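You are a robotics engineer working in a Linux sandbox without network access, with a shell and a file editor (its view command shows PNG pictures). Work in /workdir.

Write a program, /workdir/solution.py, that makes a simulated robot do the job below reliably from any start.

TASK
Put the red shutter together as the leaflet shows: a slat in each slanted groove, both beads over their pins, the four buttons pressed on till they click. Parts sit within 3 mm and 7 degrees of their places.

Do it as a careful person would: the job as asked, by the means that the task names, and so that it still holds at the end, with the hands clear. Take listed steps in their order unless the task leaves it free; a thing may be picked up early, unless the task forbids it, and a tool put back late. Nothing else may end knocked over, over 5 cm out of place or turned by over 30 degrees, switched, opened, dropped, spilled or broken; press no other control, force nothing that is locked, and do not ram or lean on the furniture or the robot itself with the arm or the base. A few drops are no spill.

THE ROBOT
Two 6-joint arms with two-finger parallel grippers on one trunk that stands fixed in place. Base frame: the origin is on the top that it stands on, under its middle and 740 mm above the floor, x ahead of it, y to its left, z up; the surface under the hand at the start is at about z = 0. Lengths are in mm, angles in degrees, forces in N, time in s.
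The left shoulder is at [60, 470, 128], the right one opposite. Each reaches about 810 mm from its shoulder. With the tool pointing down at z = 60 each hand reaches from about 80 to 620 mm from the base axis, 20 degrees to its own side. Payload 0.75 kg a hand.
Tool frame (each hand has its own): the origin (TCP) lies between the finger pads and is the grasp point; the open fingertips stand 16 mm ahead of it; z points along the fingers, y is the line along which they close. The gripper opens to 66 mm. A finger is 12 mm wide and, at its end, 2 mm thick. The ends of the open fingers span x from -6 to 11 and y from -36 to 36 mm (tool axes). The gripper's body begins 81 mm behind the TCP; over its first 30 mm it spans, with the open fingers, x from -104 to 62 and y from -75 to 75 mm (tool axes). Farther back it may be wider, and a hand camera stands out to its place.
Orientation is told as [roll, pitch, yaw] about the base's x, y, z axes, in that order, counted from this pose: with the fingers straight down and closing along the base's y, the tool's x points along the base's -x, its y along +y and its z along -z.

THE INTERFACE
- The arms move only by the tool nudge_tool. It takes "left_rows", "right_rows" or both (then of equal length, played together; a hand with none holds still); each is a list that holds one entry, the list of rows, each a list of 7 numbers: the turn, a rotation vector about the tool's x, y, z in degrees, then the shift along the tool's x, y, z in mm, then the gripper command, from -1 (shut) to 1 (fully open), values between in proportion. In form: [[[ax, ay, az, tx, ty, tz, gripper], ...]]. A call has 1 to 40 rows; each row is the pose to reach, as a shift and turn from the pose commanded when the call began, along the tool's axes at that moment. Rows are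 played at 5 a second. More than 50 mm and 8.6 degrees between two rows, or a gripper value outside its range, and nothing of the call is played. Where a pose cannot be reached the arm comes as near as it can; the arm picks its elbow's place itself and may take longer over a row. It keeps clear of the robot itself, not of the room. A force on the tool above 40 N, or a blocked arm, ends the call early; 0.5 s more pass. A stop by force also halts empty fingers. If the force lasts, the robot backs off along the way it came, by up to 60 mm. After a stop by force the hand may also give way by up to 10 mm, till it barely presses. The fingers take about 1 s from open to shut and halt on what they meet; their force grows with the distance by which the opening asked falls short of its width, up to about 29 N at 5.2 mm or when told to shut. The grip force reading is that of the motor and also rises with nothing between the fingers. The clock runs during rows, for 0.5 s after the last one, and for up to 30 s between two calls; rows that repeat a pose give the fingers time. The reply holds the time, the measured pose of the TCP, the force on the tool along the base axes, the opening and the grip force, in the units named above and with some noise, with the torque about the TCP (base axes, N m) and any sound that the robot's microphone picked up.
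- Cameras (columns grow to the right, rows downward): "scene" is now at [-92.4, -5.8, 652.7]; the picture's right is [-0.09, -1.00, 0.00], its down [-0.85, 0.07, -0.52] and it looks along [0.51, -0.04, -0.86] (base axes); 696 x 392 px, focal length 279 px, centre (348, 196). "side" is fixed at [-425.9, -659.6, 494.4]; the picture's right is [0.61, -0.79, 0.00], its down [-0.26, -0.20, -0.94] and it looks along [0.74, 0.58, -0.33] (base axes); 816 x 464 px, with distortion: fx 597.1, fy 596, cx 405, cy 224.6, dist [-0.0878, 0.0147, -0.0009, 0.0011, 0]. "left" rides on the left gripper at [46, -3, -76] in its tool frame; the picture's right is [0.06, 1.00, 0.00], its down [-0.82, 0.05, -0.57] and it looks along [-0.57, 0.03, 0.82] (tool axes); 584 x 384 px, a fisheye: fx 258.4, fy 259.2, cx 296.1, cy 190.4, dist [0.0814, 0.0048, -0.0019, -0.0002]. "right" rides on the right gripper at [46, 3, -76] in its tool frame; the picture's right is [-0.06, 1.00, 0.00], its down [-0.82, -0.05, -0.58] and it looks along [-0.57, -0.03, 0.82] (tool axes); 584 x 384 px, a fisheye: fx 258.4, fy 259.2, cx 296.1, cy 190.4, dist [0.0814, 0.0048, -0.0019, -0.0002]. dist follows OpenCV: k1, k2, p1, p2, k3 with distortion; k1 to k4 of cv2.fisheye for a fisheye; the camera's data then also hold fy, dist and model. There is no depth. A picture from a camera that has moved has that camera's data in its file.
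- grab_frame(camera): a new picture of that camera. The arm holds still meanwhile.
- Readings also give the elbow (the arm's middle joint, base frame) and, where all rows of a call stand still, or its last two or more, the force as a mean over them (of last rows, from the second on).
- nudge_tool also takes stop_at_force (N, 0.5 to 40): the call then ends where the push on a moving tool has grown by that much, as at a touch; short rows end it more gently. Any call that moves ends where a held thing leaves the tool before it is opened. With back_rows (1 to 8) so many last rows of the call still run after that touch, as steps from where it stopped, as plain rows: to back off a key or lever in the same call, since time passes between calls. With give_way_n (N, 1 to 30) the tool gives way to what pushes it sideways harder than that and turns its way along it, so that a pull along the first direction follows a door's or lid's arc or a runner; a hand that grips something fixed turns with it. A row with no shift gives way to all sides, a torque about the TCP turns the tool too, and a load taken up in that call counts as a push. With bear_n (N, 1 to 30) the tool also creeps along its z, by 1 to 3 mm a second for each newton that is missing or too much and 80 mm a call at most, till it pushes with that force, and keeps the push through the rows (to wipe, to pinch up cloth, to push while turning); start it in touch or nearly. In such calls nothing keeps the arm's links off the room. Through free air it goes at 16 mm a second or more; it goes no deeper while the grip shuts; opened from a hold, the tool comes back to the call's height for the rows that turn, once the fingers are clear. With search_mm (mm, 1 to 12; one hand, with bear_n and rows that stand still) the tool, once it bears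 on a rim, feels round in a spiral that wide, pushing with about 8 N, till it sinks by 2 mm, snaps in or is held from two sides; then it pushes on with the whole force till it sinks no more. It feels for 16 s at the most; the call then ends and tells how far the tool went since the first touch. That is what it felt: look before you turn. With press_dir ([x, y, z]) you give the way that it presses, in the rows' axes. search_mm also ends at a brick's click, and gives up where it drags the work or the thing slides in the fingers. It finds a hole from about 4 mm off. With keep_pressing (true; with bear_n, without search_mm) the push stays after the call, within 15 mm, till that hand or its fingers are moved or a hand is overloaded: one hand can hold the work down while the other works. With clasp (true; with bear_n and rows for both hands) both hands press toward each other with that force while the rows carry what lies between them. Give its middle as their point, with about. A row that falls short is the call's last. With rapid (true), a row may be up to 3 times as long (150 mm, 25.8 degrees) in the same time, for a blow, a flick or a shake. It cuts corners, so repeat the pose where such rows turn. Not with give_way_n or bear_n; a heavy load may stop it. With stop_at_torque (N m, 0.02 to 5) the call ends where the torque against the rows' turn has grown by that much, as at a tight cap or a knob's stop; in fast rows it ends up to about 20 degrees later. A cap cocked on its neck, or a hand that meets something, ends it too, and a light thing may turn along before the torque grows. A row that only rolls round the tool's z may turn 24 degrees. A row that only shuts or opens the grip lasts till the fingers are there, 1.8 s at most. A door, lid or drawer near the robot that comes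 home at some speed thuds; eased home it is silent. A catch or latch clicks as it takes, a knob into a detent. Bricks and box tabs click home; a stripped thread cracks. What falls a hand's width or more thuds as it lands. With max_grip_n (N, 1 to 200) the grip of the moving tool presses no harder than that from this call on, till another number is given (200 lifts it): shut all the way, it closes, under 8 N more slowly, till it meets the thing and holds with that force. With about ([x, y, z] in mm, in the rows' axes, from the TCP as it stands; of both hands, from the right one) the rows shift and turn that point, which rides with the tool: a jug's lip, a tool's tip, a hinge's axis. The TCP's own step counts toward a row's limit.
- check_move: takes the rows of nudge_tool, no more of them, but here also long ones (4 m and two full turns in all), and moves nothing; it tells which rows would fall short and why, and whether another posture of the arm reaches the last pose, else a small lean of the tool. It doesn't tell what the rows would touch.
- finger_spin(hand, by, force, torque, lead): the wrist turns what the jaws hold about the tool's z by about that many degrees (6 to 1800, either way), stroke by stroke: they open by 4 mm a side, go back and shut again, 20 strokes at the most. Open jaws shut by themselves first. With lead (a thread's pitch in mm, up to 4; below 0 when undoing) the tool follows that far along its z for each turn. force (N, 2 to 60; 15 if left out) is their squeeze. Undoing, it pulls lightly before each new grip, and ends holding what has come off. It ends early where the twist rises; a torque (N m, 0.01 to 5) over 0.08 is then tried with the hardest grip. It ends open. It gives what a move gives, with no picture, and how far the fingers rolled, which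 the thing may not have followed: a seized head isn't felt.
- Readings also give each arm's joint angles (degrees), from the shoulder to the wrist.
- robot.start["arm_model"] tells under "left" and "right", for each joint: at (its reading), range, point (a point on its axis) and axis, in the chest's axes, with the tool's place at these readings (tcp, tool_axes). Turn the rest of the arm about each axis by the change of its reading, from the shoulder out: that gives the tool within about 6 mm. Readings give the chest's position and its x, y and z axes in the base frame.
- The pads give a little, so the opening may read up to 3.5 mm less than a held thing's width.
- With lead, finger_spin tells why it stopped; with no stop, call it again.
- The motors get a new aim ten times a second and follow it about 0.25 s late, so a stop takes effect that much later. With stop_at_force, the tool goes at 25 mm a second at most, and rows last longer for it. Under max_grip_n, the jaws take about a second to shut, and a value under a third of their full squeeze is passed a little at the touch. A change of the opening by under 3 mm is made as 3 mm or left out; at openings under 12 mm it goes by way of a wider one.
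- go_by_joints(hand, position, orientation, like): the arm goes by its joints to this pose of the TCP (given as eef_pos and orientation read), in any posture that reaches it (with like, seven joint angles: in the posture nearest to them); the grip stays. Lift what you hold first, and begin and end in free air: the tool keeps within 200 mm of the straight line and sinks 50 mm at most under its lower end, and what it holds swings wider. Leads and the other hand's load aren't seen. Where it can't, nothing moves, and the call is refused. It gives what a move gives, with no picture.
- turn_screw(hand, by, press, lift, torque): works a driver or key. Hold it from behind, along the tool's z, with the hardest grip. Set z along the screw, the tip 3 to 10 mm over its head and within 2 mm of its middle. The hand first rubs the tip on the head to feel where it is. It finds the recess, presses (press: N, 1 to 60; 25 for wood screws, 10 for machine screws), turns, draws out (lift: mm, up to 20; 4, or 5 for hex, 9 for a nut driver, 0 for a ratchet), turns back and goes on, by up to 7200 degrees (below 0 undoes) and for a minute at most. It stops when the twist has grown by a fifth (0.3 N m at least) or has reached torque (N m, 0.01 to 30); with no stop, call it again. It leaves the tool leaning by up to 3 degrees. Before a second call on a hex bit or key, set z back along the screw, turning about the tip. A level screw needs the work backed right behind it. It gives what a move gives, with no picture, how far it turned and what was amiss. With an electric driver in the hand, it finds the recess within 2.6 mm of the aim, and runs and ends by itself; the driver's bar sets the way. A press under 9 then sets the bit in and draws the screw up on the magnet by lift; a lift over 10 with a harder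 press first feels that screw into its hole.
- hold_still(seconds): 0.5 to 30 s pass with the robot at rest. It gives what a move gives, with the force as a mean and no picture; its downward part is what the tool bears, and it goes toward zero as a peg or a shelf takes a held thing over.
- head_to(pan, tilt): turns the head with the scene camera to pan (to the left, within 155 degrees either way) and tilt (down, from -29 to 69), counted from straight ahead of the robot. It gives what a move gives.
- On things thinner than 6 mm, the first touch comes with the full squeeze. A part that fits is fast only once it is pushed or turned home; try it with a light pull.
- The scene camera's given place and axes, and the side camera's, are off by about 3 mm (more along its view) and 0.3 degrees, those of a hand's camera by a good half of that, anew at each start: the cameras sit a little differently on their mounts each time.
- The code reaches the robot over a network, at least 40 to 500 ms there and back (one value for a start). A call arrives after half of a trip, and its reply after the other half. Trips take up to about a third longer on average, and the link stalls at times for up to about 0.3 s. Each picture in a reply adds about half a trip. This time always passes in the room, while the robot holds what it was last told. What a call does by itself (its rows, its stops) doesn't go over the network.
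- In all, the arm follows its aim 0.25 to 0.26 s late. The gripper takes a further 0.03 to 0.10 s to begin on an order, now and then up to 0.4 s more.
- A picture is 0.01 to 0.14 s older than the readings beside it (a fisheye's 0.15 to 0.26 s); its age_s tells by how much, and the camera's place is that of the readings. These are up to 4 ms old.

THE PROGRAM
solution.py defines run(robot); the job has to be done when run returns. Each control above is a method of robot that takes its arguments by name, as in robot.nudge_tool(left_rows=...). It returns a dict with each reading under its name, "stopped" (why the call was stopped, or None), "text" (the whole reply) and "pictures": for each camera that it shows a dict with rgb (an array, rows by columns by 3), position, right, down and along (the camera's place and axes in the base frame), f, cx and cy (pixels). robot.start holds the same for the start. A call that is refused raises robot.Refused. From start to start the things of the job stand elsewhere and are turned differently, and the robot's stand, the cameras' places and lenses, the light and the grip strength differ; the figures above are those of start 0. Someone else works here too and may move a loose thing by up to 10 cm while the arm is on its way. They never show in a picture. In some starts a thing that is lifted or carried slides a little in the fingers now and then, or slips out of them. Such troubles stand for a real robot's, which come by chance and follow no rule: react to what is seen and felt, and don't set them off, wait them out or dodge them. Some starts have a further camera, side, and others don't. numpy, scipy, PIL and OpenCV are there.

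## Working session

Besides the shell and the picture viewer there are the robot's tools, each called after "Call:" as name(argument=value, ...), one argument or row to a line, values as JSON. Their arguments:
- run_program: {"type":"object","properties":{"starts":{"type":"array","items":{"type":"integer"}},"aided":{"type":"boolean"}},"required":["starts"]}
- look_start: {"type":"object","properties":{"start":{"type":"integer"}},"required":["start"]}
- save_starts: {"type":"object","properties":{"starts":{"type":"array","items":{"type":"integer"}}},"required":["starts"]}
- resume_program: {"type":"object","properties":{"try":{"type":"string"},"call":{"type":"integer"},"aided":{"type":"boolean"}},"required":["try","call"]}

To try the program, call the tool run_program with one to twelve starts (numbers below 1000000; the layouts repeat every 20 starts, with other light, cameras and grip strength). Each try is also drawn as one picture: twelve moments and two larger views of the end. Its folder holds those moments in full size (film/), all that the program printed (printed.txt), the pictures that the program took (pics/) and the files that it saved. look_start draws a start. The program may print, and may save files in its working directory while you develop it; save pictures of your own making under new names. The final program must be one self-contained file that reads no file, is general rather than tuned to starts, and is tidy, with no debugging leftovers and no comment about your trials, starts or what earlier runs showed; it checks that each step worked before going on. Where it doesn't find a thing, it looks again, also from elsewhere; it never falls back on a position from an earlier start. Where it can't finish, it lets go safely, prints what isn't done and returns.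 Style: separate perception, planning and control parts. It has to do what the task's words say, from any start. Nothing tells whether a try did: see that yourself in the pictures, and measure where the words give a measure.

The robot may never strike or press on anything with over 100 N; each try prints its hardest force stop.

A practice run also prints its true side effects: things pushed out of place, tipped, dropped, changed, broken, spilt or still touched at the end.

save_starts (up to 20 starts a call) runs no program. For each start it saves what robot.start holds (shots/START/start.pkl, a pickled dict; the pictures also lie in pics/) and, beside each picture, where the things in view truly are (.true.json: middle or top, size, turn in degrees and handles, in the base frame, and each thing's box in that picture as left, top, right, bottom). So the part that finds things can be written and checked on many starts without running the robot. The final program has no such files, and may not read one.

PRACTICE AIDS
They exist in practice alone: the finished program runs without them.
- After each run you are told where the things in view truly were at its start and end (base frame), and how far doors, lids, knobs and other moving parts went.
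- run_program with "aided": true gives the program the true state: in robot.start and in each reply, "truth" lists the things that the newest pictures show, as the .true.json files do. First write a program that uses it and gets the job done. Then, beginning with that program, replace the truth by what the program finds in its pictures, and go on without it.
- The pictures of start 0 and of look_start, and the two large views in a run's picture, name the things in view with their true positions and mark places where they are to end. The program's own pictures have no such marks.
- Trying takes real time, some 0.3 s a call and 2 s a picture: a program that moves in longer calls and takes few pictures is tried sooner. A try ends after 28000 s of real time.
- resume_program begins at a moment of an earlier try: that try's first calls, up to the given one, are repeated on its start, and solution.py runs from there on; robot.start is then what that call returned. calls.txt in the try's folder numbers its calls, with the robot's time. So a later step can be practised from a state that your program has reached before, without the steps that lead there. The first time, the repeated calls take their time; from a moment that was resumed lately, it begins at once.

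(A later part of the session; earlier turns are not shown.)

```bash
cd /workdir && cat src/00_head.py src/b_parts.py src/d_shapes.py src/d_x_search.py src/d_y_bench.py
```

```text
"""Puts the red shutter together: nine slats in their grooves, two beads over their pins, four buttons clicked on.

perception  fits the outlines of the frame and the parts to the pictures, and keeps track of what lies where (Bench)
planning    chooses arms, grips and clear paths, on a model of the arms that the pictures correct (Planner)
control     moves the soft arms (Arm) and goes through the steps, checking each and making up for mishaps (Job)

Lengths are in mm, angles in degrees, forces in N. A pose is a 4 x 4 matrix, in the base frame unless told otherwise.
"""

import copy
import functools
import itertools

import cv2
import numpy as np
from scipy.spatial.transform import Rotation
from scipy.stats import qmc


# ============================== the kit ==============================
# Frame axes: origin on the table under its middle, y along it and away from the heart, z up.
# A part's axes: origin in its middle, x along it, z up as it is to be taken.

FRAME_TOP, FRAME_FOOT = 51.0, 9.0
SLANT = 30.0
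MOUTHS = -119.4 + 33.0 * np.arange(9)
SLAT = np.array([158.0, 7.0, 36.0])
BEAD = np.array([350.0, 27.0, 9.0])
BUTTON = np.array([18.0, 18.0, 16.0])
STILE, PIN_SPAN, PIN_TOP = 86.5, 130.0, 70.0
COMB_FLOOR, REST_TOP = 6.0, 12.0
GROOVE_DEPTH = 21.8                     # down the slant, from a groove's mouth to the middle of its slat

SIZES = {"slat": SLAT, "flat slat": SLAT[[0, 2, 1]], "bead": BEAD, "button": BUTTON}
FORMS = {"slat": ("slat", "flat slat"), "bead": ("bead",), "button": ("button",)}       # how a kind of part may lie
COUNTS = {"slat": 9, "bead": 2, "button": 4}

GROOVES = [pose((0, y, FRAME_TOP), (SLANT, 0, 0)) @ pose((0, 0, -GROOVE_DEPTH)) for y in MOUTHS]
BEAD_SEATS = [pose((s * STILE, 0, FRAME_TOP + BEAD[2] / 2), (0, 0, 90)) for s in (1, -1)]
BUTTON_SEATS = [pose((s * STILE, t * PIN_SPAN, FRAME_TOP + BEAD[2] + BUTTON[2] / 2)) for s in (1, -1) for t in (-1, 1)]

SEATS = {"slat": GROOVES, "bead": BEAD_SEATS, "button": BUTTON_SEATS}

FRAME_BLOCKS = [Box.between((70 * s, -200, FRAME_FOOT), (100 * s, 200, FRAME_TOP)) for s in (1, -1)] + [
    Box.between((-70, -200, FRAME_FOOT), (70, -135.5, FRAME_TOP)),
    Box.between((-70, 180.4, FRAME_FOOT), (70, 200, FRAME_TOP))]
FRAME_AREA = Box.between((-104, -204, 0), (104, 204, PIN_TOP))
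PINS = [Box(pose((*seat[:2, 3], (FRAME_TOP + PIN_TOP) / 2)), (6, 6, PIN_TOP - FRAME_TOP)) for seat in BUTTON_SEATS]
JIG = [block for s in (1, -1) for block in (Box.between((-113, 166 * s, 0), (113, 200 * s, 27)),
                                            Box.between((-32, 200 * s, 0), (32, 213 * s, 27)))]
STANDS = {"slat": [Box.between((-60, -22, -24), (60, 22, -18))]     # what a part waits on, in its own axes
          + [Box.between((43 * s, -22, -24), (60 * s, 22, -5)) for s in (1, -1)],
          "bead": [Box.between((-94, -28, -16.5), (94, 28, -4.5))]}
LEAFLET = Box(pose((193, 0, 135), (0, 29, 0)), (6, 414, 310))       # it stands somewhere along y


def kind_of(form):
    return form.split()[-1]


def frame_shape():
    top, foot, edges = FRAME_TOP, FRAME_FOOT, []
    outer, inner, deep, first, last = 99.65, 70.27, 80.18, -135.5, 180.4
    for s in (1, -1):
        edges += [((outer * s, -200, top), (outer * s, 200, top), Z, s * X),
                  ((outer * s, -165, foot), (outer * s, 165, foot), -Z, s * X),
                  ((-outer, 199.7 * s, top), (outer, 199.7 * s, top), Z, s * Y),
                  ((inner * s, first, foot), (inner * s, 160, foot), -Z, -s * X)]
        corners = np.r_[first, np.c_[MOUTHS - 6.5, MOUTHS + 6.5].ravel(), last]
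        edges += [((inner * s, a, top), (inner * s, b, top), Z, -s * X) for a, b in corners.reshape(-1, 2)]
        for y in MOUTHS:
            edges += [((inner * s, y - 6.5, top), (deep * s, y - 6.5, top), Z, Y + Z),
                      ((inner * s, y + 6.5, top), (deep * s, y + 6.5, top), Z, -Y),
                      ((deep * s, y - 6.5, top), (deep * s, y + 6.5, top), Z, -s * X)]
    edges += [((-inner, first, top), (inner, first, top), Z, Y), ((-inner, last, top), (inner, last, top), Z, -Y),
              ((-inner, first, foot), (inner, first, foot), -Z, Y)]
    return Shape([edge(*e) for e in edges], red, FRAME_BLOCKS)


def top_edges(size):
    half = np.asarray(size) / 2
    return [edge((Z + out - along) * half, (Z + out + along) * half, Z, out)
            for out, along in ((X, Y), (-X, Y), (Y, X), (-Y, X))]


def end_edges(size):
    """The upper and lower edge of each end, of which those count that bound it in a picture."""
    half = np.asarray(size) / 2
    return [edge((end + face - Y) * half, (end + face + Y) * half, face, end, True, 12)
            for end in (X, -X) for face in (Z, -Z)]


def foot_edges(size):
    """The middle part of each lower long edge, of which those count that bound a side in a picture."""
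    half = np.asarray(size) * [0.22, 0.5, 0.5]
    return [edge((side - Z - X) * half, (side - Z + X) * half, side, -Z, True) for side in (Y, -Y)]


FRAME_SHAPE = frame_shape()
SLAT_SHAPE = Shape(top_edges(SLAT) + foot_edges(SLAT), pale, vital=([0, 1], [2, 4], [3, 5]))
SEATED_SLAT_SHAPE = Shape(top_edges(SLAT), pale, vital=([0], [1], [2, 3]))
FLAT_SHAPE = Shape(top_edges(SIZES["flat slat"]), pale, vital=([0], [1], [2], [3]))
HELD_SLAT_SHAPE = Shape(top_edges(SLAT)[2:] + end_edges(SLAT), pale, vital=([0], [1], [4, 5]))
BEAD_EDGES = top_edges(BEAD - [0.5, 0.5, 0]) + [rim(X * s * PIN_SPAN + Z * 4.5, 3.6, 32, 90, 180) for s in (1, -1)]
BEAD_SHAPE = Shape(BEAD_EDGES, red)
SEATED_BEAD_SHAPE = Shape(BEAD_EDGES, red, [pin.moved(inv(BEAD_SEATS[0])) for pin in PINS[:2]])
CAP_SHAPE = Shape([rim(Z * 6.3, 8.0, 36, 80, 9)], pale)
BUTTON_SHAPE = Shape([rim(Z * 6.3, 8.0, 48, 80, 12, True) + rim(Z * 2.5, 8.8, 48, 12, 0, True),
                      rim(-Z * 8, 8.5, 48, 0, -90, True)], pale)
SHAPES = {"slat": [SLAT_SHAPE], "flat slat": [FLAT_SHAPE], "bead": [BEAD_SHAPE], "button": [BUTTON_SHAPE, CAP_SHAPE]}
SEATED_SHAPES = {"slat": [SEATED_SLAT_SHAPE], "bead": [SEATED_BEAD_SHAPE], "button": SHAPES["button"]}
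HELD_SHAPES = {"slat": HELD_SLAT_SHAPE, "bead": BEAD_SHAPE, "button": BUTTON_SHAPE}


class Plan:
    """A picture redrawn as seen from straight above, for one height: a square of the table."""

    def __init__(self, view, middle, side, height, step, ignored=()):
        self.middle, self.step, self.height = np.asarray(middle, float)[:2], step, height
        self.count = int(side / step) // 2 * 2 + 1
        spread = (np.arange(self.count) - self.count // 2) * step
        x, y = np.meshgrid(self.middle[0] + spread, self.middle[1] + spread)
        self.points = np.stack([x, y, np.full_like(x, height)], -1)
        local = apply(inv(view.place), self.points)
        pixels = view.pixels(local)
        self.rgb = view.colours(pixels)
        self.known = (view.shows(pixels, 1) & (local[..., 2] > 0)) * (1 - black(self.rgb))
        floor = view.place[:3, 3] + (self.points - view.place[:3, 3]) * view.place[2, 3] / (view.place[2, 3] - height)
        for block in ignored:
            self.known[block.hides(floor, view.place[:3, 3])] = 0

    def turned(self, image, yaw):
        turn = cv2.getRotationMatrix2D((self.count // 2,) * 2, float(yaw), 1)
        return cv2.warpAffine(np.float32(image), turn, (self.count, self.count))

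    def place(self, row, column, yaw):
        offset = (np.array([column, row]) - self.count // 2) * self.step
        return pose((*self.middle, self.height), (0, 0, yaw)) @ pose((*offset, 0))

    def mean(self, image, length, width, ahead=0.0, aside=0.0):
        """At each place, the mean over a strip that lies ahead of it and aside."""
        size = tuple(int(max(1, round(s / self.step)) // 2 * 2 + 1) for s in (length, width))
        shift = (-int(round(aside / self.step)), -int(round(ahead / self.step)))
        return np.roll(cv2.blur(image, size, borderType=cv2.BORDER_CONSTANT), shift, (0, 1))

    def bars(self, value, length, width, margin, least, yaws=range(-90, 90, 3)):
        """Bars of this size within which the value is higher than all round: their poses, best first."""
        found = []
        for yaw in yaws:
            known, image = self.turned(self.known, yaw), self.turned(value * self.known, yaw)
            strip = lambda *s: (self.mean(image, *s) + 1e-4) / (self.mean(known, *s) + 1e-2)
            thirds = [strip(length / 3, 0.6 * width, a * length / 3) for a in (-1, 0, 1)]
            inside = (np.minimum.reduce(thirds) + sum(thirds) / 3) / 2
            sides = np.maximum(*[strip(length, 4, 0, s * (width / 2 + margin)) for s in (1, -1)])
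            ends = sum(strip(12, 0.6 * width, s * (length / 2 + 8)) for s in (1, -1)) / 2
            score = inside - 0.75 * sides - 0.25 * ends
            peaks = (score > least) & (score >= cv2.dilate(score, np.ones((7, 15))))
            found += [(score[r, c], self.place(r, c, yaw)) for r, c in np.argwhere(peaks)]
        kept = []
        for score, place in sorted(found, key=lambda item: -item[0]):
            apart = [np.abs(apply(inv(other), place[:3, 3])) for _, other in kept]
            if all(a[0] > 0.8 * length or a[1] > width / 2 + 12 for a in apart):
                kept.append((score, place))
        return kept

    def dots(self, value, least):
        """Round spots of a button's size within which the value is higher than all round, best first."""
        reach = int(22 / self.step)
        radius = np.hypot(*np.mgrid[-reach:reach + 1, -reach:reach + 1]) * self.step
        over = lambda image, mask: cv2.filter2D(np.float32(image), -1, np.float32(mask / mask.sum()))
        ring = (radius > 16) & (radius < 21)
        score = over(value * self.known, radius < 9) - over(value * self.known, ring) / (over(self.known, ring) + 1e-3)
        ground = np.maximum(green(self.rgb), red(self.rgb)) * self.known
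        plain = over(ground, ring) > 0.55 * over(self.known, ring) + 0.1
        peaks = (score > least) & (score >= cv2.dilate(score, np.uint8(radius < 15))) & plain
        return sorted(((score[r, c], self.place(r, c, 0)) for r, c in np.argwhere(peaks)), key=lambda item: -item[0])


def whiteness(rgb):
    return np.log(np.clip(rgb.min(-1), 60, None) / 60) * (1 - red(rgb))


def spot_frame(view):
    """The frame's rough pose: the best place for a red ring with a broad end."""
    plan, best = Plan(view, (330, 0), 1000, FRAME_TOP, 4), (0, None)
    for yaw in range(-21, 22, 3):
        paint = plan.turned(red(plan.rgb), yaw)
        ring = [plan.mean(paint, 24, 390, s * 85, 0) for s in (1, -1)]
        ring += [plan.mean(paint, 140, 56, 0, -168), plan.mean(paint, 140, 14, 0, 190)]
        around = [plan.mean(paint, 12, 390, 110, 0), plan.mean(paint, 70, 280, -30, 22)]
        around += [plan.mean(paint, 190, 16, 0, s * 212) for s in (1, -1)]
        score = (sum(ring) - sum(around)) / 4
        row, column = np.unravel_index(score.argmax(), score.shape)
        if score[row, column] > best[0]:
            best = (score[row, column], shifted(plan.place(row, column, yaw), -Z * FRAME_TOP))
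    return best


def spot_leaflet(view, frame):
    """The leaflet, which stands behind the frame: a block round the best place for a pale sheet."""
    shifts, half = np.arange(-500, 501, 5.0), int(LEAFLET.half[1] / 5)
    y, z = np.meshgrid(shifts, np.linspace(-70, 145, 30))
    pixels = view.pixels(apply(inv(view.place) @ frame @ LEAFLET.place, np.stack([0 * y, y, z], -1)))
    shown = view.shows(pixels)
    profile = (pale(view.colours(pixels)) * shown).sum(0) / (shown.sum(0) + 1)
    window = np.r_[-np.ones(8), np.ones(8), np.full(2 * half - 15, 0.3), np.ones(8), -np.ones(8)]
    shift = shifts[np.convolve(profile, window, "same").argmax()]
    return Box(frame @ shifted(LEAFLET.place, Y * shift), 2 * LEAFLET.half + Y * 20)


CONVINCING, LIKELY = 0.8, 0.7           # shares of a shape's edges that a picture bears out

# How far a part may be from a guess, in shifts and turns; the likeliest case comes first.
LYING = {"slat": ([12, 5, 0.4, 0.5, 0.2, 2], [8, 5, 4, 6, 3, 2]),
         "flat slat": ([8, 6, 0.3, 0.3, 0.2, 3], [8, 8, 8, 12, 6, 3]),
         "bead": ([5, 5, 0.4, 0.5, 0.2, 2], [6, 6, 5, 8, 2, 2]),
         "button": ([6, 6, 0.1, 0.1, 0.1, 0.1],)}
CARRIED = ([3, 1.5, 3, 0.2, 0.5, 0.5], [4, 1.5, 5, 0.2, 4, 0.5])
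HELD = {"slat": ([2.5, 1.5, 0.3, 0.2, 0.5, 0.5], [2.5, 1.5, 0.5, 0.2, 2.5, 0.5], CARRIED[1]),
        "bead": ([3, 1.5, 3, 0.2, 2.5, 0.5],),
        "button": ([2, 1, 0.2, 0.1, 0.5, 0.1],)}
OFFERED = ([2, 2, 2, 0.5, 0.5, 0.5], [4, 4, 4, 1, 3, 3], [10, 3, 8, 1, 5, 2])
SEATED, STUCK = ([1, 1, 4, 1, 1, 0.3],), ([1.5, 1, 6, 2, 3, 0.3],)

# Other guesses: how far a slat may have swung in the fingers, and how a part may have lodged over its seat.
SWINGS = (15, -15, 30, -30, 45, -45, 60, -60)
LODGED = {"slat": [pose((0, 0, 12))] + [pose((6 * end, 0, 15), (0, -10.5 * end, 0)) for end in (1, -1)],
          "bead": [pose((0, 0, 18))], "button": []}

TOPS = {"slat": [COMB_FLOOR + SLAT[2]], "flat slat": [7, 28, 50], "bead": [REST_TOP + BEAD[2]], "button": [BUTTON[2]]}


def is_likely(fit):
    return fit.fair > LIKELY and fit.count >= 15


def fit_in(view, shape, place, spread, reaches, blockers=(), pivot=None, tries=0):
    """Fits a shape from a guess in the base frame, and from other starts round it till one is convincing.

    The spread counts along the axes of the pivot, or else of the guess."""
    back = inv(view.place)
    pivot, blockers = back @ (place if pivot is None else pivot), [block.moved(back) for block in blockers]
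    best = fit_shape(view, shape, back @ place, spread, reaches, pivot, blockers)
    along = np.outer([1, -1, 2, -2, 3, -3, 4, -4], np.eye(6)[0])
    around = (2 * qmc.Halton(6, scramble=False).random(tries + 1)[1:] - 1) * np.linspace(1.5, 4, tries)[:, None]
    for step in np.vstack([along, around]) * spread if tries else []:
        if is_likely(best) and best.share >= CONVINCING:
            break
        start = pivot @ pose(step[:3], step[3:]) @ inv(pivot) @ back @ place
        fit = fit_shape(view, shape, start, spread, reaches, pivot, blockers)
        best = max(best, fit, key=lambda fit: (is_likely(fit), fit.share * min(fit.count, 30)))
    best.place = view.place @ best.seen
    return best


def best_along(view, shape, fit, step, spread, blockers=(), pivot=None):
    """For a shape that looks much the same a step or two along: the fit that matches most."""
    fits = [fit_in(view, shape, fit.place @ pose(step * count), spread, (6, 4, 3, 2), blockers, pivot)
            for count in (0, -1, 1, -2, 2)]
    return max(fits, key=lambda fit: fit.count)


def fit_part(view, shapes, guesses, spreads, blockers=(), pivot=None):
    """The best likely fit of one of a part's shapes, or None. A later guess or spread has to do clearly better."""
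    best = None
    for spread, place in itertools.product(spreads, guesses):
        least = best.share + 0.1 if best else 0
        fits = [fit_in(view, shape, place, spread, (14, 10, 7, 5, 3, 2), blockers, pivot, 24)
                for shape in shapes if least < 1]
        better = [fit for fit in fits if is_likely(fit) and fit.share > least]
        best = max(better, key=lambda fit: fit.share, default=best)
    return best


class Part:
    """A part: its form, where it was last seen, the seat that it is meant for, and whether it is in."""

    def __init__(self, form, place):
        self.form, self.kind, self.place, self.seat, self.seated = form, kind_of(form), place, None, False

    def block(self):
        return Box(self.place, SIZES[self.form])


class Bench:
    """What is known of the things on the table, and how pictures keep that up to date."""

    def __init__(self, view, arms):
        self.arms, self.parts, self.stands = arms, [], []
        self.feet, self.post = robot_feet([arm.chain for arm in arms]), rod(Z * 90, view.place[:3, 3], 50)
        self.frame = self.leaflet = self.calibration = None

    def find_frame(self, view):
        score, rough = spot_frame(view)
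        if score < 0.5:
            return False
        fit = fit_in(view, FRAME_SHAPE, rough, [6, 6, 3, 0.4, 0.4, 2], (5, 3, 2))
        if fit.share < 0.5:
            return False
        self.frame = pose((*fit.place[:2, 3], 0), (0, 0, heading(fit.place)))
        self.leaflet = spot_leaflet(view, self.frame)
        self.calibration = Calibration(self.arms, self.frame)
        return True

    def resting(self, without=()):
        return [p for p in self.parts if p not in without and all(p is not arm.part for arm in self.arms)]

    def loose(self, kind):
        return [p for p in self.resting() if p.kind == kind and not p.seated]

    def free_seats(self, kind):
        return [seat for seat in SEATS[kind] if not any(p.seated and p.seat is seat for p in self.parts)]

    def forget(self, part, near):
        """Gives up what is known of a part, and of loose ones like it that may have been moved with it."""
        close = [p for p in self.loose(part.kind) if norm(p.place[:2, 3] - near[:2]) < 150]
        self.parts = [p for p in self.parts if p is not part and p not in close]

    def lacking(self, kind):
        return COUNTS[kind] - sum(part.kind == kind for part in self.parts)

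    def frame_blocks(self, grown=0.0):
        return [block.moved(self.frame).grown(grown) for block in FRAME_BLOCKS]

    def obstacles(self, without=()):
        fixed = self.feet + [self.post, self.leaflet] + [block.moved(self.frame) for block in PINS + JIG + FRAME_BLOCKS]
        return fixed + self.stands + [p.block() for p in self.resting(without)]

    def blockers(self, arm, view, without=None):
        """What may hide an edge from this hand's camera."""
        out = [p.block().grown(0.8) for p in self.resting([without])]
        if arm.part and arm.part is not without:
            out.append(Box(view.tool @ arm.held, SIZES[arm.part.form]).grown(2))
        return out

    def see_frame(self, arm, view):
        """The frame's pose as this picture has it, or else as it is known; the calibration learns from it."""
        if not self.free_seats("bead"):
            return self.frame
        blockers = self.blockers(arm, view)
        if self.calibration.count(arm) < 4:
            wide = [5, 5, 5, 3, 3, 3]
            fit = fit_in(view, FRAME_SHAPE, self.frame, wide, (30, 22, 15, 10, 6, 4, 3, 2), blockers, view.place, 20)
            fit = best_along(view, FRAME_SHAPE, fit, Y * (MOUTHS[1] - MOUTHS[0]), wide, blockers, view.place)
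        else:
            narrow = [1.5, 1.5, 1.5, 0.4, 0.4, 0.4]
            fit = fit_in(view, FRAME_SHAPE, self.frame, narrow, (8, 5, 3, 2), blockers, view.place, 12)
        if fit.share < LIKELY or fit.count < 60:
            return self.frame
        self.calibration.learn_frame(arm, view.joints, fit)
        arm.locate(view)
        self.frame = self.calibration.frame()
        return view.place @ fit.seen

    def see_loose(self, arm, view, part):
        """Finds a part near where it was last seen: lying as such parts mostly do, or else as it seemed to lie."""
        half = SIZES[part.form][2] / 2
        usual = pose((*apply(part.place, Z * half)[:2], TOPS[part.form][0] - half), (0, 0, heading(part.place)))
        guesses = [usual, part.place] if norm(gap(usual, part.place)) > 1 else [part.place]
        blockers = self.blockers(arm, view, part) + self.frame_blocks()
        fit = fit_part(view, SHAPES[part.form], guesses, LYING[part.form], blockers)
        if fit:
            part.place = fit.place
        return bool(fit)

    def see_held(self, arm, view, spreads=None):
        """Finds how the part sits in the fingers."""
        kind = arm.part.kind
        fit = fit_part(view, [HELD_SHAPES[kind]], [view.tool @ arm.held], spreads or HELD[kind], pivot=view.tool)
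        if fit:
            if kind == "bead":
                fit = best_along(view, BEAD_SHAPE, fit, X * 3, HELD[kind][0], pivot=view.tool)
            if kind == "slat":
                self.calibration.learn_grip(arm, fit.seen)
            arm.held = arm.chain.mount @ fit.seen
        return bool(fit)

    @staticmethod
    def see_offered(view, place, giver):
        """The pose of a slat that the other hand holds out at about this place, or None."""
        view.finger_line, shapes, pads = np.inf, [HELD_SLAT_SHAPE], lifted(giver.place(), 7)
        swung = [pads @ turned(Y * angle) @ inv(pads) @ place for angle in SWINGS]
        fit = fit_part(view, shapes, [place], OFFERED) or fit_part(view, shapes, swung, OFFERED[1:2])
        return fit and fit.place

    def see_seated(self, arm, view, part):
        """The part's pose in the axes of the seat that it should be in, or None."""
        target, shapes = self.see_frame(arm, view) @ part.seat, SEATED_SHAPES[part.kind]
        blockers = self.blockers(arm, view, part) + self.frame_blocks(-1)[2:]
        fit = fit_part(view, shapes, [target], SEATED, blockers) \
            or fit_part(view, shapes, [target @ off for off in LODGED[part.kind]], STUCK, blockers)
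        return fit and inv(target) @ fit.place

    def spot(self, view, form, middle, side, step):
        """Rough poses, best first, of what looks like a loose part of this form in a square of the table."""
        (length, width, height), ignored, found = SIZES[form], [self.leaflet] + self.feet, []
        if form == "flat slat":
            ignored += [p.block().grown(2) for p in self.resting()]
        else:
            ignored.append(FRAME_AREA.moved(self.frame))
        for top in TOPS[form]:
            if form == "button":
                slats = [p.block().grown(5) for p in self.loose("slat")]
                plan = Plan(view, middle, side, top - 6, step, ignored + slats)
                found += [(score, lifted(place, 6)) for score, place in plan.dots(whiteness(plan.rgb), 0.15)]
            else:
                plan = Plan(view, middle, side, top, step, ignored)
                found += plan.bars(red(plan.rgb), length, width, 11, 0.6) if form == "bead" else \
                    plan.bars(whiteness(plan.rgb), length, width, 5, 0.22)
        return [Part(form, lifted(place, -height / 2)) for _, place in sorted(found, key=lambda item: -item[0])]

    def is_new(self, part):
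        middle = part.place[:3, 3]
        return self.leaflet.distance(middle) > 30 and all(
            p.block().distance(middle) > (8 if p.form == part.form else 1) for p in self.resting())

    def hints(self, view, form):
        """What the scene camera takes for loose parts of this form."""
        fit = fit_in(view, FRAME_SHAPE, self.frame, [4, 4, 4, 0.4, 0.4, 0.4], (5, 3, 2),
                     [p.block() for p in self.resting() if p.seated], view.place)
        if fit.share > 0.5:
            view.place = self.frame @ inv(fit.seen)
        found = self.spot(view, form, (250, 0), 1200, 3 if form == "bead" else 2)
        return [part for part in found if -150 < part.place[0, 3] < 700 and abs(part.place[1, 3]) < 590]

    def find(self, arm, view, form, near):
        """Adds the parts of this form that a hand's picture shows near a place, with what they stand on."""
        for part in self.spot(view, form, near, 640 if form == "bead" else 460, 1.5)[:10]:
            if self.lacking(part.kind) and self.is_new(part) and self.see_loose(arm, view, part) and self.is_new(part):
                self.parts.append(part)
                if form in STANDS and abs(part.place[2, 3] + SIZES[form][2] / 2 - TOPS[form][0]) < 3:
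                    self.stands += [block.moved(part.place) for block in STANDS[form]]
```

```bash
cd /workdir && cat src/g_arm.py src/f_z_plans.py; mkdir -p bak/src_046 && cp src/*.py bak/src_046/
```

```text
# ============================== control ==============================

CAMERA_SEATS = {"left": (46.4, -2.8, -76.0), "right": (46.4, 2.8, -76.0)}        # in the tools' axes


class Link:
    """The robot, with its newest readings."""

    def __init__(self, robot):
        self.robot, self.reading, self.clicked = robot, dict(robot.start), False
        self.chest = from_axes(np.array(robot.start["chest axes"]).T, robot.start["chest position"])

    def call(self, name, **arguments):
        try:
            reply = getattr(self.robot, name)(**arguments)
        except self.robot.Refused as refusal:
            raise Blocked(str(refusal)) from refusal
        self.reading.update(reply)
        self.clicked |= any(sound in str(reply.get("heard", "")) for sound in ("click", "snap"))
        return reply

    def picture(self, camera):
        return View(self.call("grab_frame", camera=camera)["pictures"][camera])


class Friction:
    """How far each joint's aim has to lead it, from its load and the way it moves; learnt as the arm lands."""

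    USUAL = np.array([[0, 0.14, 0, 0], [-0.1, 0.2, -0.15, 0.09], [-0.1, 0.2, -0.1, 0.03],
                      [0, 0.15, -0.2, 0], [0.05, 0.17, -0.2, 0], [0, 0.17, 0, 0]])
    SPREAD, NOISE = np.array([0.08, 0.08, 0.03, 0.03]), 0.1

    def __init__(self):
        self.factors = self.USUAL.copy()
        self.doubt = np.tile(np.diag(self.SPREAD ** 2), (6, 1, 1))

    @staticmethod
    def terms(loads, way):
        return np.stack([np.ones(6), way, loads, way * np.abs(loads)], 1)

    def lead(self, loads, way):
        return (self.factors * self.terms(loads, way)).sum(1)

    def learn(self, loads, way, lead):
        surprise = np.clip(lead - self.lead(loads, way), -0.3, 0.3)
        for j, terms in enumerate(self.terms(loads, way)):
            if way[j]:
                self.doubt[j, :2, :2] += np.eye(2) * 0.012 ** 2
                gain = self.doubt[j] @ terms / (terms @ self.doubt[j] @ terms + self.NOISE ** 2)
                self.factors[j] += gain * surprise[j]
                self.doubt[j] -= np.outer(gain, terms @ self.doubt[j])


class Arm:
    """One arm: `model` is the arm as its readings tell it, `chain` as it truly is."""

    STIFFNESS = np.radians([60, 245, 225, 57, 85, 10])          # N m a degree

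    def __init__(self, link, side):
        self.link, self.side = link, side
        self.aim, self.aim_known = self.read(), False
        mount = inv(self.aim) @ View(link.robot.start["pictures"][side]).place
        mount[:3, 3] = CAMERA_SEATS[side]
        self.model = self.chain = Chain(link.reading["arm_model"][side], link.chest, mount)
        self.friction = Friction()
        self.opening, self.part, self.held = self.width(), None, None

    def value(self, name):
        return self.link.reading[f"{self.side}_{name}"]

    def read(self):
        return tool_pose(self.value("eef_pos"), self.value("orientation"))

    def width(self):
        return self.value("width")

    def gap(self):
        return max(self.opening, self.width())

    def holds(self, form):
        return -4 < self.width() - SIZES[form][1] < 3

    def joints(self):
        rough = np.array(self.value("joint angles"))[JOINTS]
        exact = self.model.solve(self.read(), rough)
        return rough if exact is None or np.abs(exact - rough).max() > 3 else exact

    def place(self):
        return self.chain.forward(self.joints())

    def look(self):
        view = self.link.picture(self.side)
        view.joints = self.joints()
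        self.locate(view)
        return view

    def locate(self, view):
        view.tool = self.chain.forward(view.joints)
        view.place = view.tool @ self.chain.mount

    def aim_for(self, q, way=np.zeros(6), push=None):
        """The aim that brings the joints there, moving that way; push is a point and a force to bring to bear on it."""
        aim = q + self.friction.lead(self.model.loads(q), way)
        if push is not None:
            _, axes, points = self.chain.frames(q)
            aim = aim + (np.cross(push[0] - points, push[1]) * axes).sum(1) / 1000 / self.STIFFNESS
        return self.model.forward(aim)

    def renew_aim(self):
        """Sets the aim afresh to where the arm is; for free air."""
        aim = self.aim_for(self.joints())
        angles = Rotation.from_matrix(aim[:3, :3] @ DOWN).as_euler("xyz", degrees=True)
        self.link.call("go_by_joints", hand=self.side, position=aim[:3, 3].tolist(), orientation=angles.tolist(),
                       like=list(self.value("joint angles")))
        self.aim, self.aim_known = aim, True

    def play(self, aims, **options):
        """Plays these aims, one a row. Tells whether all of them were played."""
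        grip = float(np.clip(self.opening / 33 - 1, -1, 1))
        aims = [step for a, b in zip([self.aim, *aims], aims) for step in steps_between(a, b, 48, 8)]
        for first in range(0, len(aims), 40):
            some = aims[first:first + 40]
            steps = [inv(self.aim) @ aim for aim in some]
            rows = [[*turn_of(step).tolist(), *step[:3, 3].tolist(), grip] for step in steps]
            reply = self.link.call("nudge_tool", **{f"{self.side}_rows": [rows]}, **options)
            self.aim = some[-1]
            if reply["stopped"] or "short by" in reply["text"]:
                self.aim, self.aim_known = self.aim_for(self.joints()), False
                return False
        return True

    def paced(self, path, pace):
        """The path cut into rows of at most so many millimetres, with a gentle start and end."""
        poses = [self.chain.forward(q) for q in path]
        steps = np.array([gap(a, b) for a, b in zip(poses, poses[1:])])
        costs = np.maximum(np.linalg.norm(steps[:, :3], axis=1) / pace, np.linalg.norm(steps[:, 3:], axis=1) / 6.5)
        marks = np.r_[0, np.cumsum(costs + 1e-6)]
        shares = np.r_[0.5, np.ones(int(np.ceil(max(marks[-1] - 1.1, 0)))), 0.4, 0.2]
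        stops = np.r_[0, np.cumsum(shares)] / shares.sum() * marks[-1]
        return np.stack([np.interp(stops, marks, joint) for joint in np.transpose(path)], 1)

    def follow(self, path, pace=38.0, free=True, **options):
        """Goes along a path of postures, each joint's aim leading it by its friction."""
        rows = self.paced(path, pace)
        changes = np.diff(rows, axis=0)
        moves = np.abs(changes).sum(0) > 0.07
        ways = np.sign(changes) * moves
        aims = [self.aim_for(q, way) for q, way in zip([rows[0], *rows[1:], rows[-1]], [ways[0], *ways, ways[-1]])]
        done = self.play(aims, **options)
        if done and free:
            read, loads = self.joints(), self.model.loads(rows[-1])
            slid = np.abs(rows[-1] - rows[max(-5, -len(rows))]) > 0.5
            aimed = self.model.solve(self.aim, read)
            if self.aim_known and aimed is not None:
                self.friction.learn(loads, ways[-1] * slid, aimed - read)
        return done

    def push(self, point, force):
        """Brings this force to bear on a point that the hand touches."""
        q = self.joints()
        way = np.sign(np.linalg.solve(self.chain.jacobian(q)[1], np.r_[force, 0, 0, 0])) * [0, 1, 1, 0, 0, 0]
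        return self.play([self.aim_for(q, way, (point, force))] * 2)

    def grip(self, opening, rows=2):
        self.opening = opening
        self.play([self.aim] * rows)


OPENINGS = {"slat": 20.0, "flat slat": 46.0, "bead": 35.0, "button": 30.0}      # the fingers as they come to a part
RELEASES = {"slat": 14.0, "bead": 35.0, "button": 28.0}                         # and as they leave it in its seat
LEANS = {"slat": (0, 10, 20), "flat slat": (0, 20, -20), "bead": (0, 12), "button": (0, 14, 28, -14, -28, -40)}
SEAT_HEIGHTS = {"slat": (18, 67), "bead": (2, 47), "button": (0, 47)}      # the lowest and highest stop over a seat
LOOK_FROM, WIDE = 50.0, 66.0
PASSING, SETTING_DOWN = 6, 100          # what these ways to change the grip cost in merit
TIGHTEST = -4                           # the least clearance at a grip, since the blocks are larger than the things
ASTRAY = 50                             # the merit of taking a part that has fallen or been set down, and is in the way

# From a slat's axes in the hand that gives it to its axes in the hand that takes it, and how far the first points down.
HANDOVERS = {"slat": ([turned((0, 180, 0))], 0),
             "flat slat": ([turned((0, 0, 180)) @ turned((quarter, 0, 0)) for quarter in (90, -90)], 45)}


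def hold(form, lean):
    """A part's pose in the tool's axes: fingers across its y, leaning so that they point toward its +x."""
    tips = {"slat": (-34, 0, -2), "flat slat": (-34, 0, -3 + 0.1 * abs(lean)), "bead": (-94, 0, -3.2),
            "button": (0.1 * lean, 0, -5.2 + 0.1 * abs(lean))}[form]
    return inv(pose(tips, (0, -lean, 0)) @ tool_pose((0, 0, 0)) @ pose((-2, 0, -16)))


def backed(tool, by=LOOK_FROM):
    return tool @ pose((0, 0, -by))


class Way:
    """How an arm holds a part at one place: the turn of the part's axes about their z, and the fingers' lean."""

    def __init__(self, arm, spin, lean, merit):
        self.arm, self.spin, self.lean, self.merit = arm, turned((0, 0, spin)), lean, merit


class Planner:
    """Chooses arms, grips and paths."""

    def __init__(self, bench):
        self.bench = bench
        self.failed = []            # the tool's poses in grips that came to nothing
        self.tightest = TIGHTEST

    def other(self, arm):
        return self.bench.arms[arm is self.bench.arms[0]]

    def space(self, arm, opening=None, without=(), alone=False):
        other, blocks = self.other(arm), self.bench.obstacles(without)
        if not alone:
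            blocks += arm_blocks(other.chain, other.joints(), other.gap())
            blocks += [Box(other.place() @ other.held, SIZES[other.part.form])] if other.part else []
        load = None
        if arm.part:        # with room for it to slide and droop in the fingers
            size = SIZES[arm.part.form]
            load = Box(arm.held, size + Z * (10 + 0.1 * size[0]))
        return Space(arm.chain, blocks, arm.gap() if opening is None else opening, load)

    @staticmethod
    def rest(arm, ahead=210, out=0, height=230):
        x, y, _ = arm.chain.shoulder
        return arm.chain.posture(tool_pose((x + ahead, y + np.sign(y) * out, height)))

    def viewpoint(self, point, across):
        """An arm and a posture from which its camera sees this point, with the fingers' line near that direction."""
        arms = sorted(self.bench.arms, key=lambda arm: norm(arm.chain.shoulder - point))
        spaces = [self.space(arm, WIDE, alone=True) for arm in arms]
        for lean, distance in ((0, 190), (18, 190), (0, 140), (35, 170), (50, 150)):
            for arm, space in zip(arms, spaces):
                options = []
                for bearing, spin in itertools.product(range(0, 360 if lean else 1, 45), range(0, 360, 30)):
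                    leaning = pose(point, lean * turned((0, 0, bearing))[:3, 0])
                    tool = leaning @ tool_pose((0, 0, 0), (0, 0, spin)) @ pose((30, 0, -distance))
                    q = space.allows(tool, 25, 8)
                    if q is not None:
                        options.append((100 * abs(tool[:3, 1] @ across) - abs(q[5]) / 10, q))
                if options:
                    return arm, max(options, key=lambda option: option[0])[1]
        raise Blocked("no arm can look there")

    def merit(self, space, tools, ease):
        """How comfortable the worst of these poses is; None if one is out of reach or too tight."""
        worst = np.inf
        for tool in tools:
            q = space.chain.posture(tool)
            if q is None or space.chain.ease(q) < ease:
                return None
            clearance = space.clearance(q, with_load=False)
            if clearance < self.tightest:
                return None
            comfort = min(space.chain.ease(q), 20) + 3 * min(clearance, 4) + 10 * min(clearance, 0) - abs(q[5]) / 30
            worst = min(worst, comfort)
        return worst

    def ways(self, arm, form, place, opening, leans=(), heights=None, without=(), grip=None):
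        """The best way for each lean in which this arm can hold a part at this place, or for a given grip.

        The hand has to get there from these heights, or else along its fingers."""
        space, best = self.space(arm, opening, without, alone=True), {}
        grips = {lean: hold(form, lean) for lean in leans} if grip is None else {0: grip}
        for (lean, held), spin in itertools.product(grips.items(), range(0, 360, 20 if form == "button" else 180)):
            tool = place @ turned((0, 0, spin)) @ inv(held)
            if any(norm(gap(tool, other)) < 12 for other in self.failed):
                continue
            tools = [shifted(tool, place[:3, 2] * h) for h in heights] if heights else [tool, backed(tool)]
            merit = self.merit(space, tools, 6 if grip is None else 2)
            if merit is not None and (lean not in best or merit - abs(lean) / 4 > best[lean].merit):
                best[lean] = Way(arm, spin, lean, merit - abs(lean) / 4)
        return sorted(best.values(), key=lambda way: -way.merit)

    def takes(self, part):
        return [way for arm in self.bench.arms
                for way in self.ways(arm, part.form, part.place, OPENINGS[part.form], LEANS[part.form], without=[part])]

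    def puts(self, arm, kind, seat, grip=None):
        leans = (0,) if kind == "slat" else LEANS[kind]
        return self.ways(arm, kind, self.bench.frame @ seat, RELEASES[kind], leans, SEAT_HEIGHTS[kind], grip=grip)

    def delivery(self, arm):
        """The best way to seat the part that this arm holds; None if it had better change its grip."""
        part = arm.part
        own = self.puts(arm, part.kind, part.seat, arm.held)
        if part.kind == "slat":
            square = part.form == "slat" and norm(gap(arm.held, hold("slat", 0))[3:]) < 8
            rivals = self.puts(self.other(arm), "slat", part.seat)
            own = [way for way in own if square and all(way.merit >= rival.merit - PASSING for rival in rivals)]
        return own[0] if own else None

    @staticmethod
    def change_of_grip(part, take, put):
        if (take.arm, take.lean, part.form) == (put.arm, put.lean, part.kind):
            return 0
        return PASSING * (1 if take.arm is not put.arm else 3) if part.kind == "slat" else SETTING_DOWN

    def options(self, parts, seats):
        """For each part and seat, the best take and put: in one grip if that can be."""
        puts = [[way for arm in self.bench.arms for way in self.puts(arm, parts[0].kind, seat)] for seat in seats]
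        table = {}
        for part in parts:
            takes, bonus = self.takes(part), ASTRAY * (part.form != part.kind or part.seat is not None)
            for index, ends in enumerate(puts):
                pairs = [(a.merit + b.merit - self.change_of_grip(part, a, b) + bonus, a, b)
                         for a in takes for b in ends]
                if pairs:
                    table[part, index] = max(pairs, key=lambda pair: pair[0])
        return table

    def choose(self, kind, seats):
        """The part, its seat and the way to take it, for the next step. If there is none, more is allowed next time."""
        parts = self.bench.loose(kind)
        table = self.options(parts, seats)
        self.tightest = TIGHTEST if table else max(self.tightest - 3, 2.5 * TIGHTEST)
        if not table:
            self.failed.clear()
            return None
        best = (-np.inf, None)
        for order in itertools.permutations(parts + [None] * (len(seats) - len(parts)), len(seats)):
            pairs = [pair for pair in zip(order, range(len(seats))) if pair in table]
            total = sum(table[pair][0] + 1000 for pair in pairs)
            if pairs and total > best[0]:
                best = (total, pairs[0])
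        part, index = best[1]
        return part, seats[index], table[part, index][1]

    def free_spot(self, arm, seat=None):
        """A pose on the bare table where the arm can set its part down; with a seat, handy for taking it there."""
        form = arm.part.form
        space, here = self.space(arm, alone=True), arm.place()[:3, 3]
        ends = [] if seat is None else [way for each in self.bench.arms for way in self.puts(each, form, seat)]
        spots = [Part(form, pose((x, y, SIZES[form][2] / 2), (0, 0, yaw))) for x in range(60, 461, 40)
                 for y in range(-400, 401, 40) for yaw in ((0,) if form == "button" else (0, 90))]
        rooms = {spot: space.room(spot.block().surface(12), 50) for spot in spots}
        for spot in sorted(spots, key=lambda spot: norm(spot.place[:3, 3] - here) - 12 * rooms[spot]):
            if rooms[spot] <= 8 or FRAME_AREA.moved(self.bench.frame).distance(spot.place[:3, 3]) < 0:
                continue
            ways = self.ways(arm, form, spot.place, OPENINGS[form], heights=(6, LOOK_FROM), grip=arm.held)
            if ways and (not ends or any(a.merit > 15 and not self.change_of_grip(spot, a, b)
                                         for a in self.takes(spot) for b in ends)):
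                return spot.place @ ways[0].spin
        raise Blocked(f"no room to set the {form} down")

    def meeting(self, giver):
        """Where the giver is to hold out its slat to the other hand, and the turn to the slat's axes in that hand."""
        taker, (turns, dip), options = self.other(giver), HANDOVERS[giver.part.form], []
        spaces, side = [self.space(arm, alone=True) for arm in (giver, taker, taker)], np.sign(giver.chain.shoulder[1])
        for x, z, spin, turn in itertools.product((260, 320, 380), (210, 250, 300), range(0, 360, 30), turns):
            place = pose((x, 0, z), ((dip - 90) * side, 0, 0)) @ turned((0, 0, spin))
            taking = place @ turn @ inv(hold("slat", 0))
            tools = (place @ inv(giver.held), taking, backed(taking))
            postures = [space.chain.posture(tool) for space, tool in zip(spaces, tools)]
            if all(q is not None and giver.chain.ease(q) > 15 for q in postures):
                twist = max(np.abs(q[[3, 5]]).max() for q in postures)
                options.append((z + 2 * twist, place, turn, postures))
        for _, place, turn, postures in sorted(options, key=lambda option: option[0]):
            if all(space.clearance(q) > 30 for space, q in zip(spaces, postures)):
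                return place, turn
        raise Blocked("no place to pass the slat from hand to hand")
```

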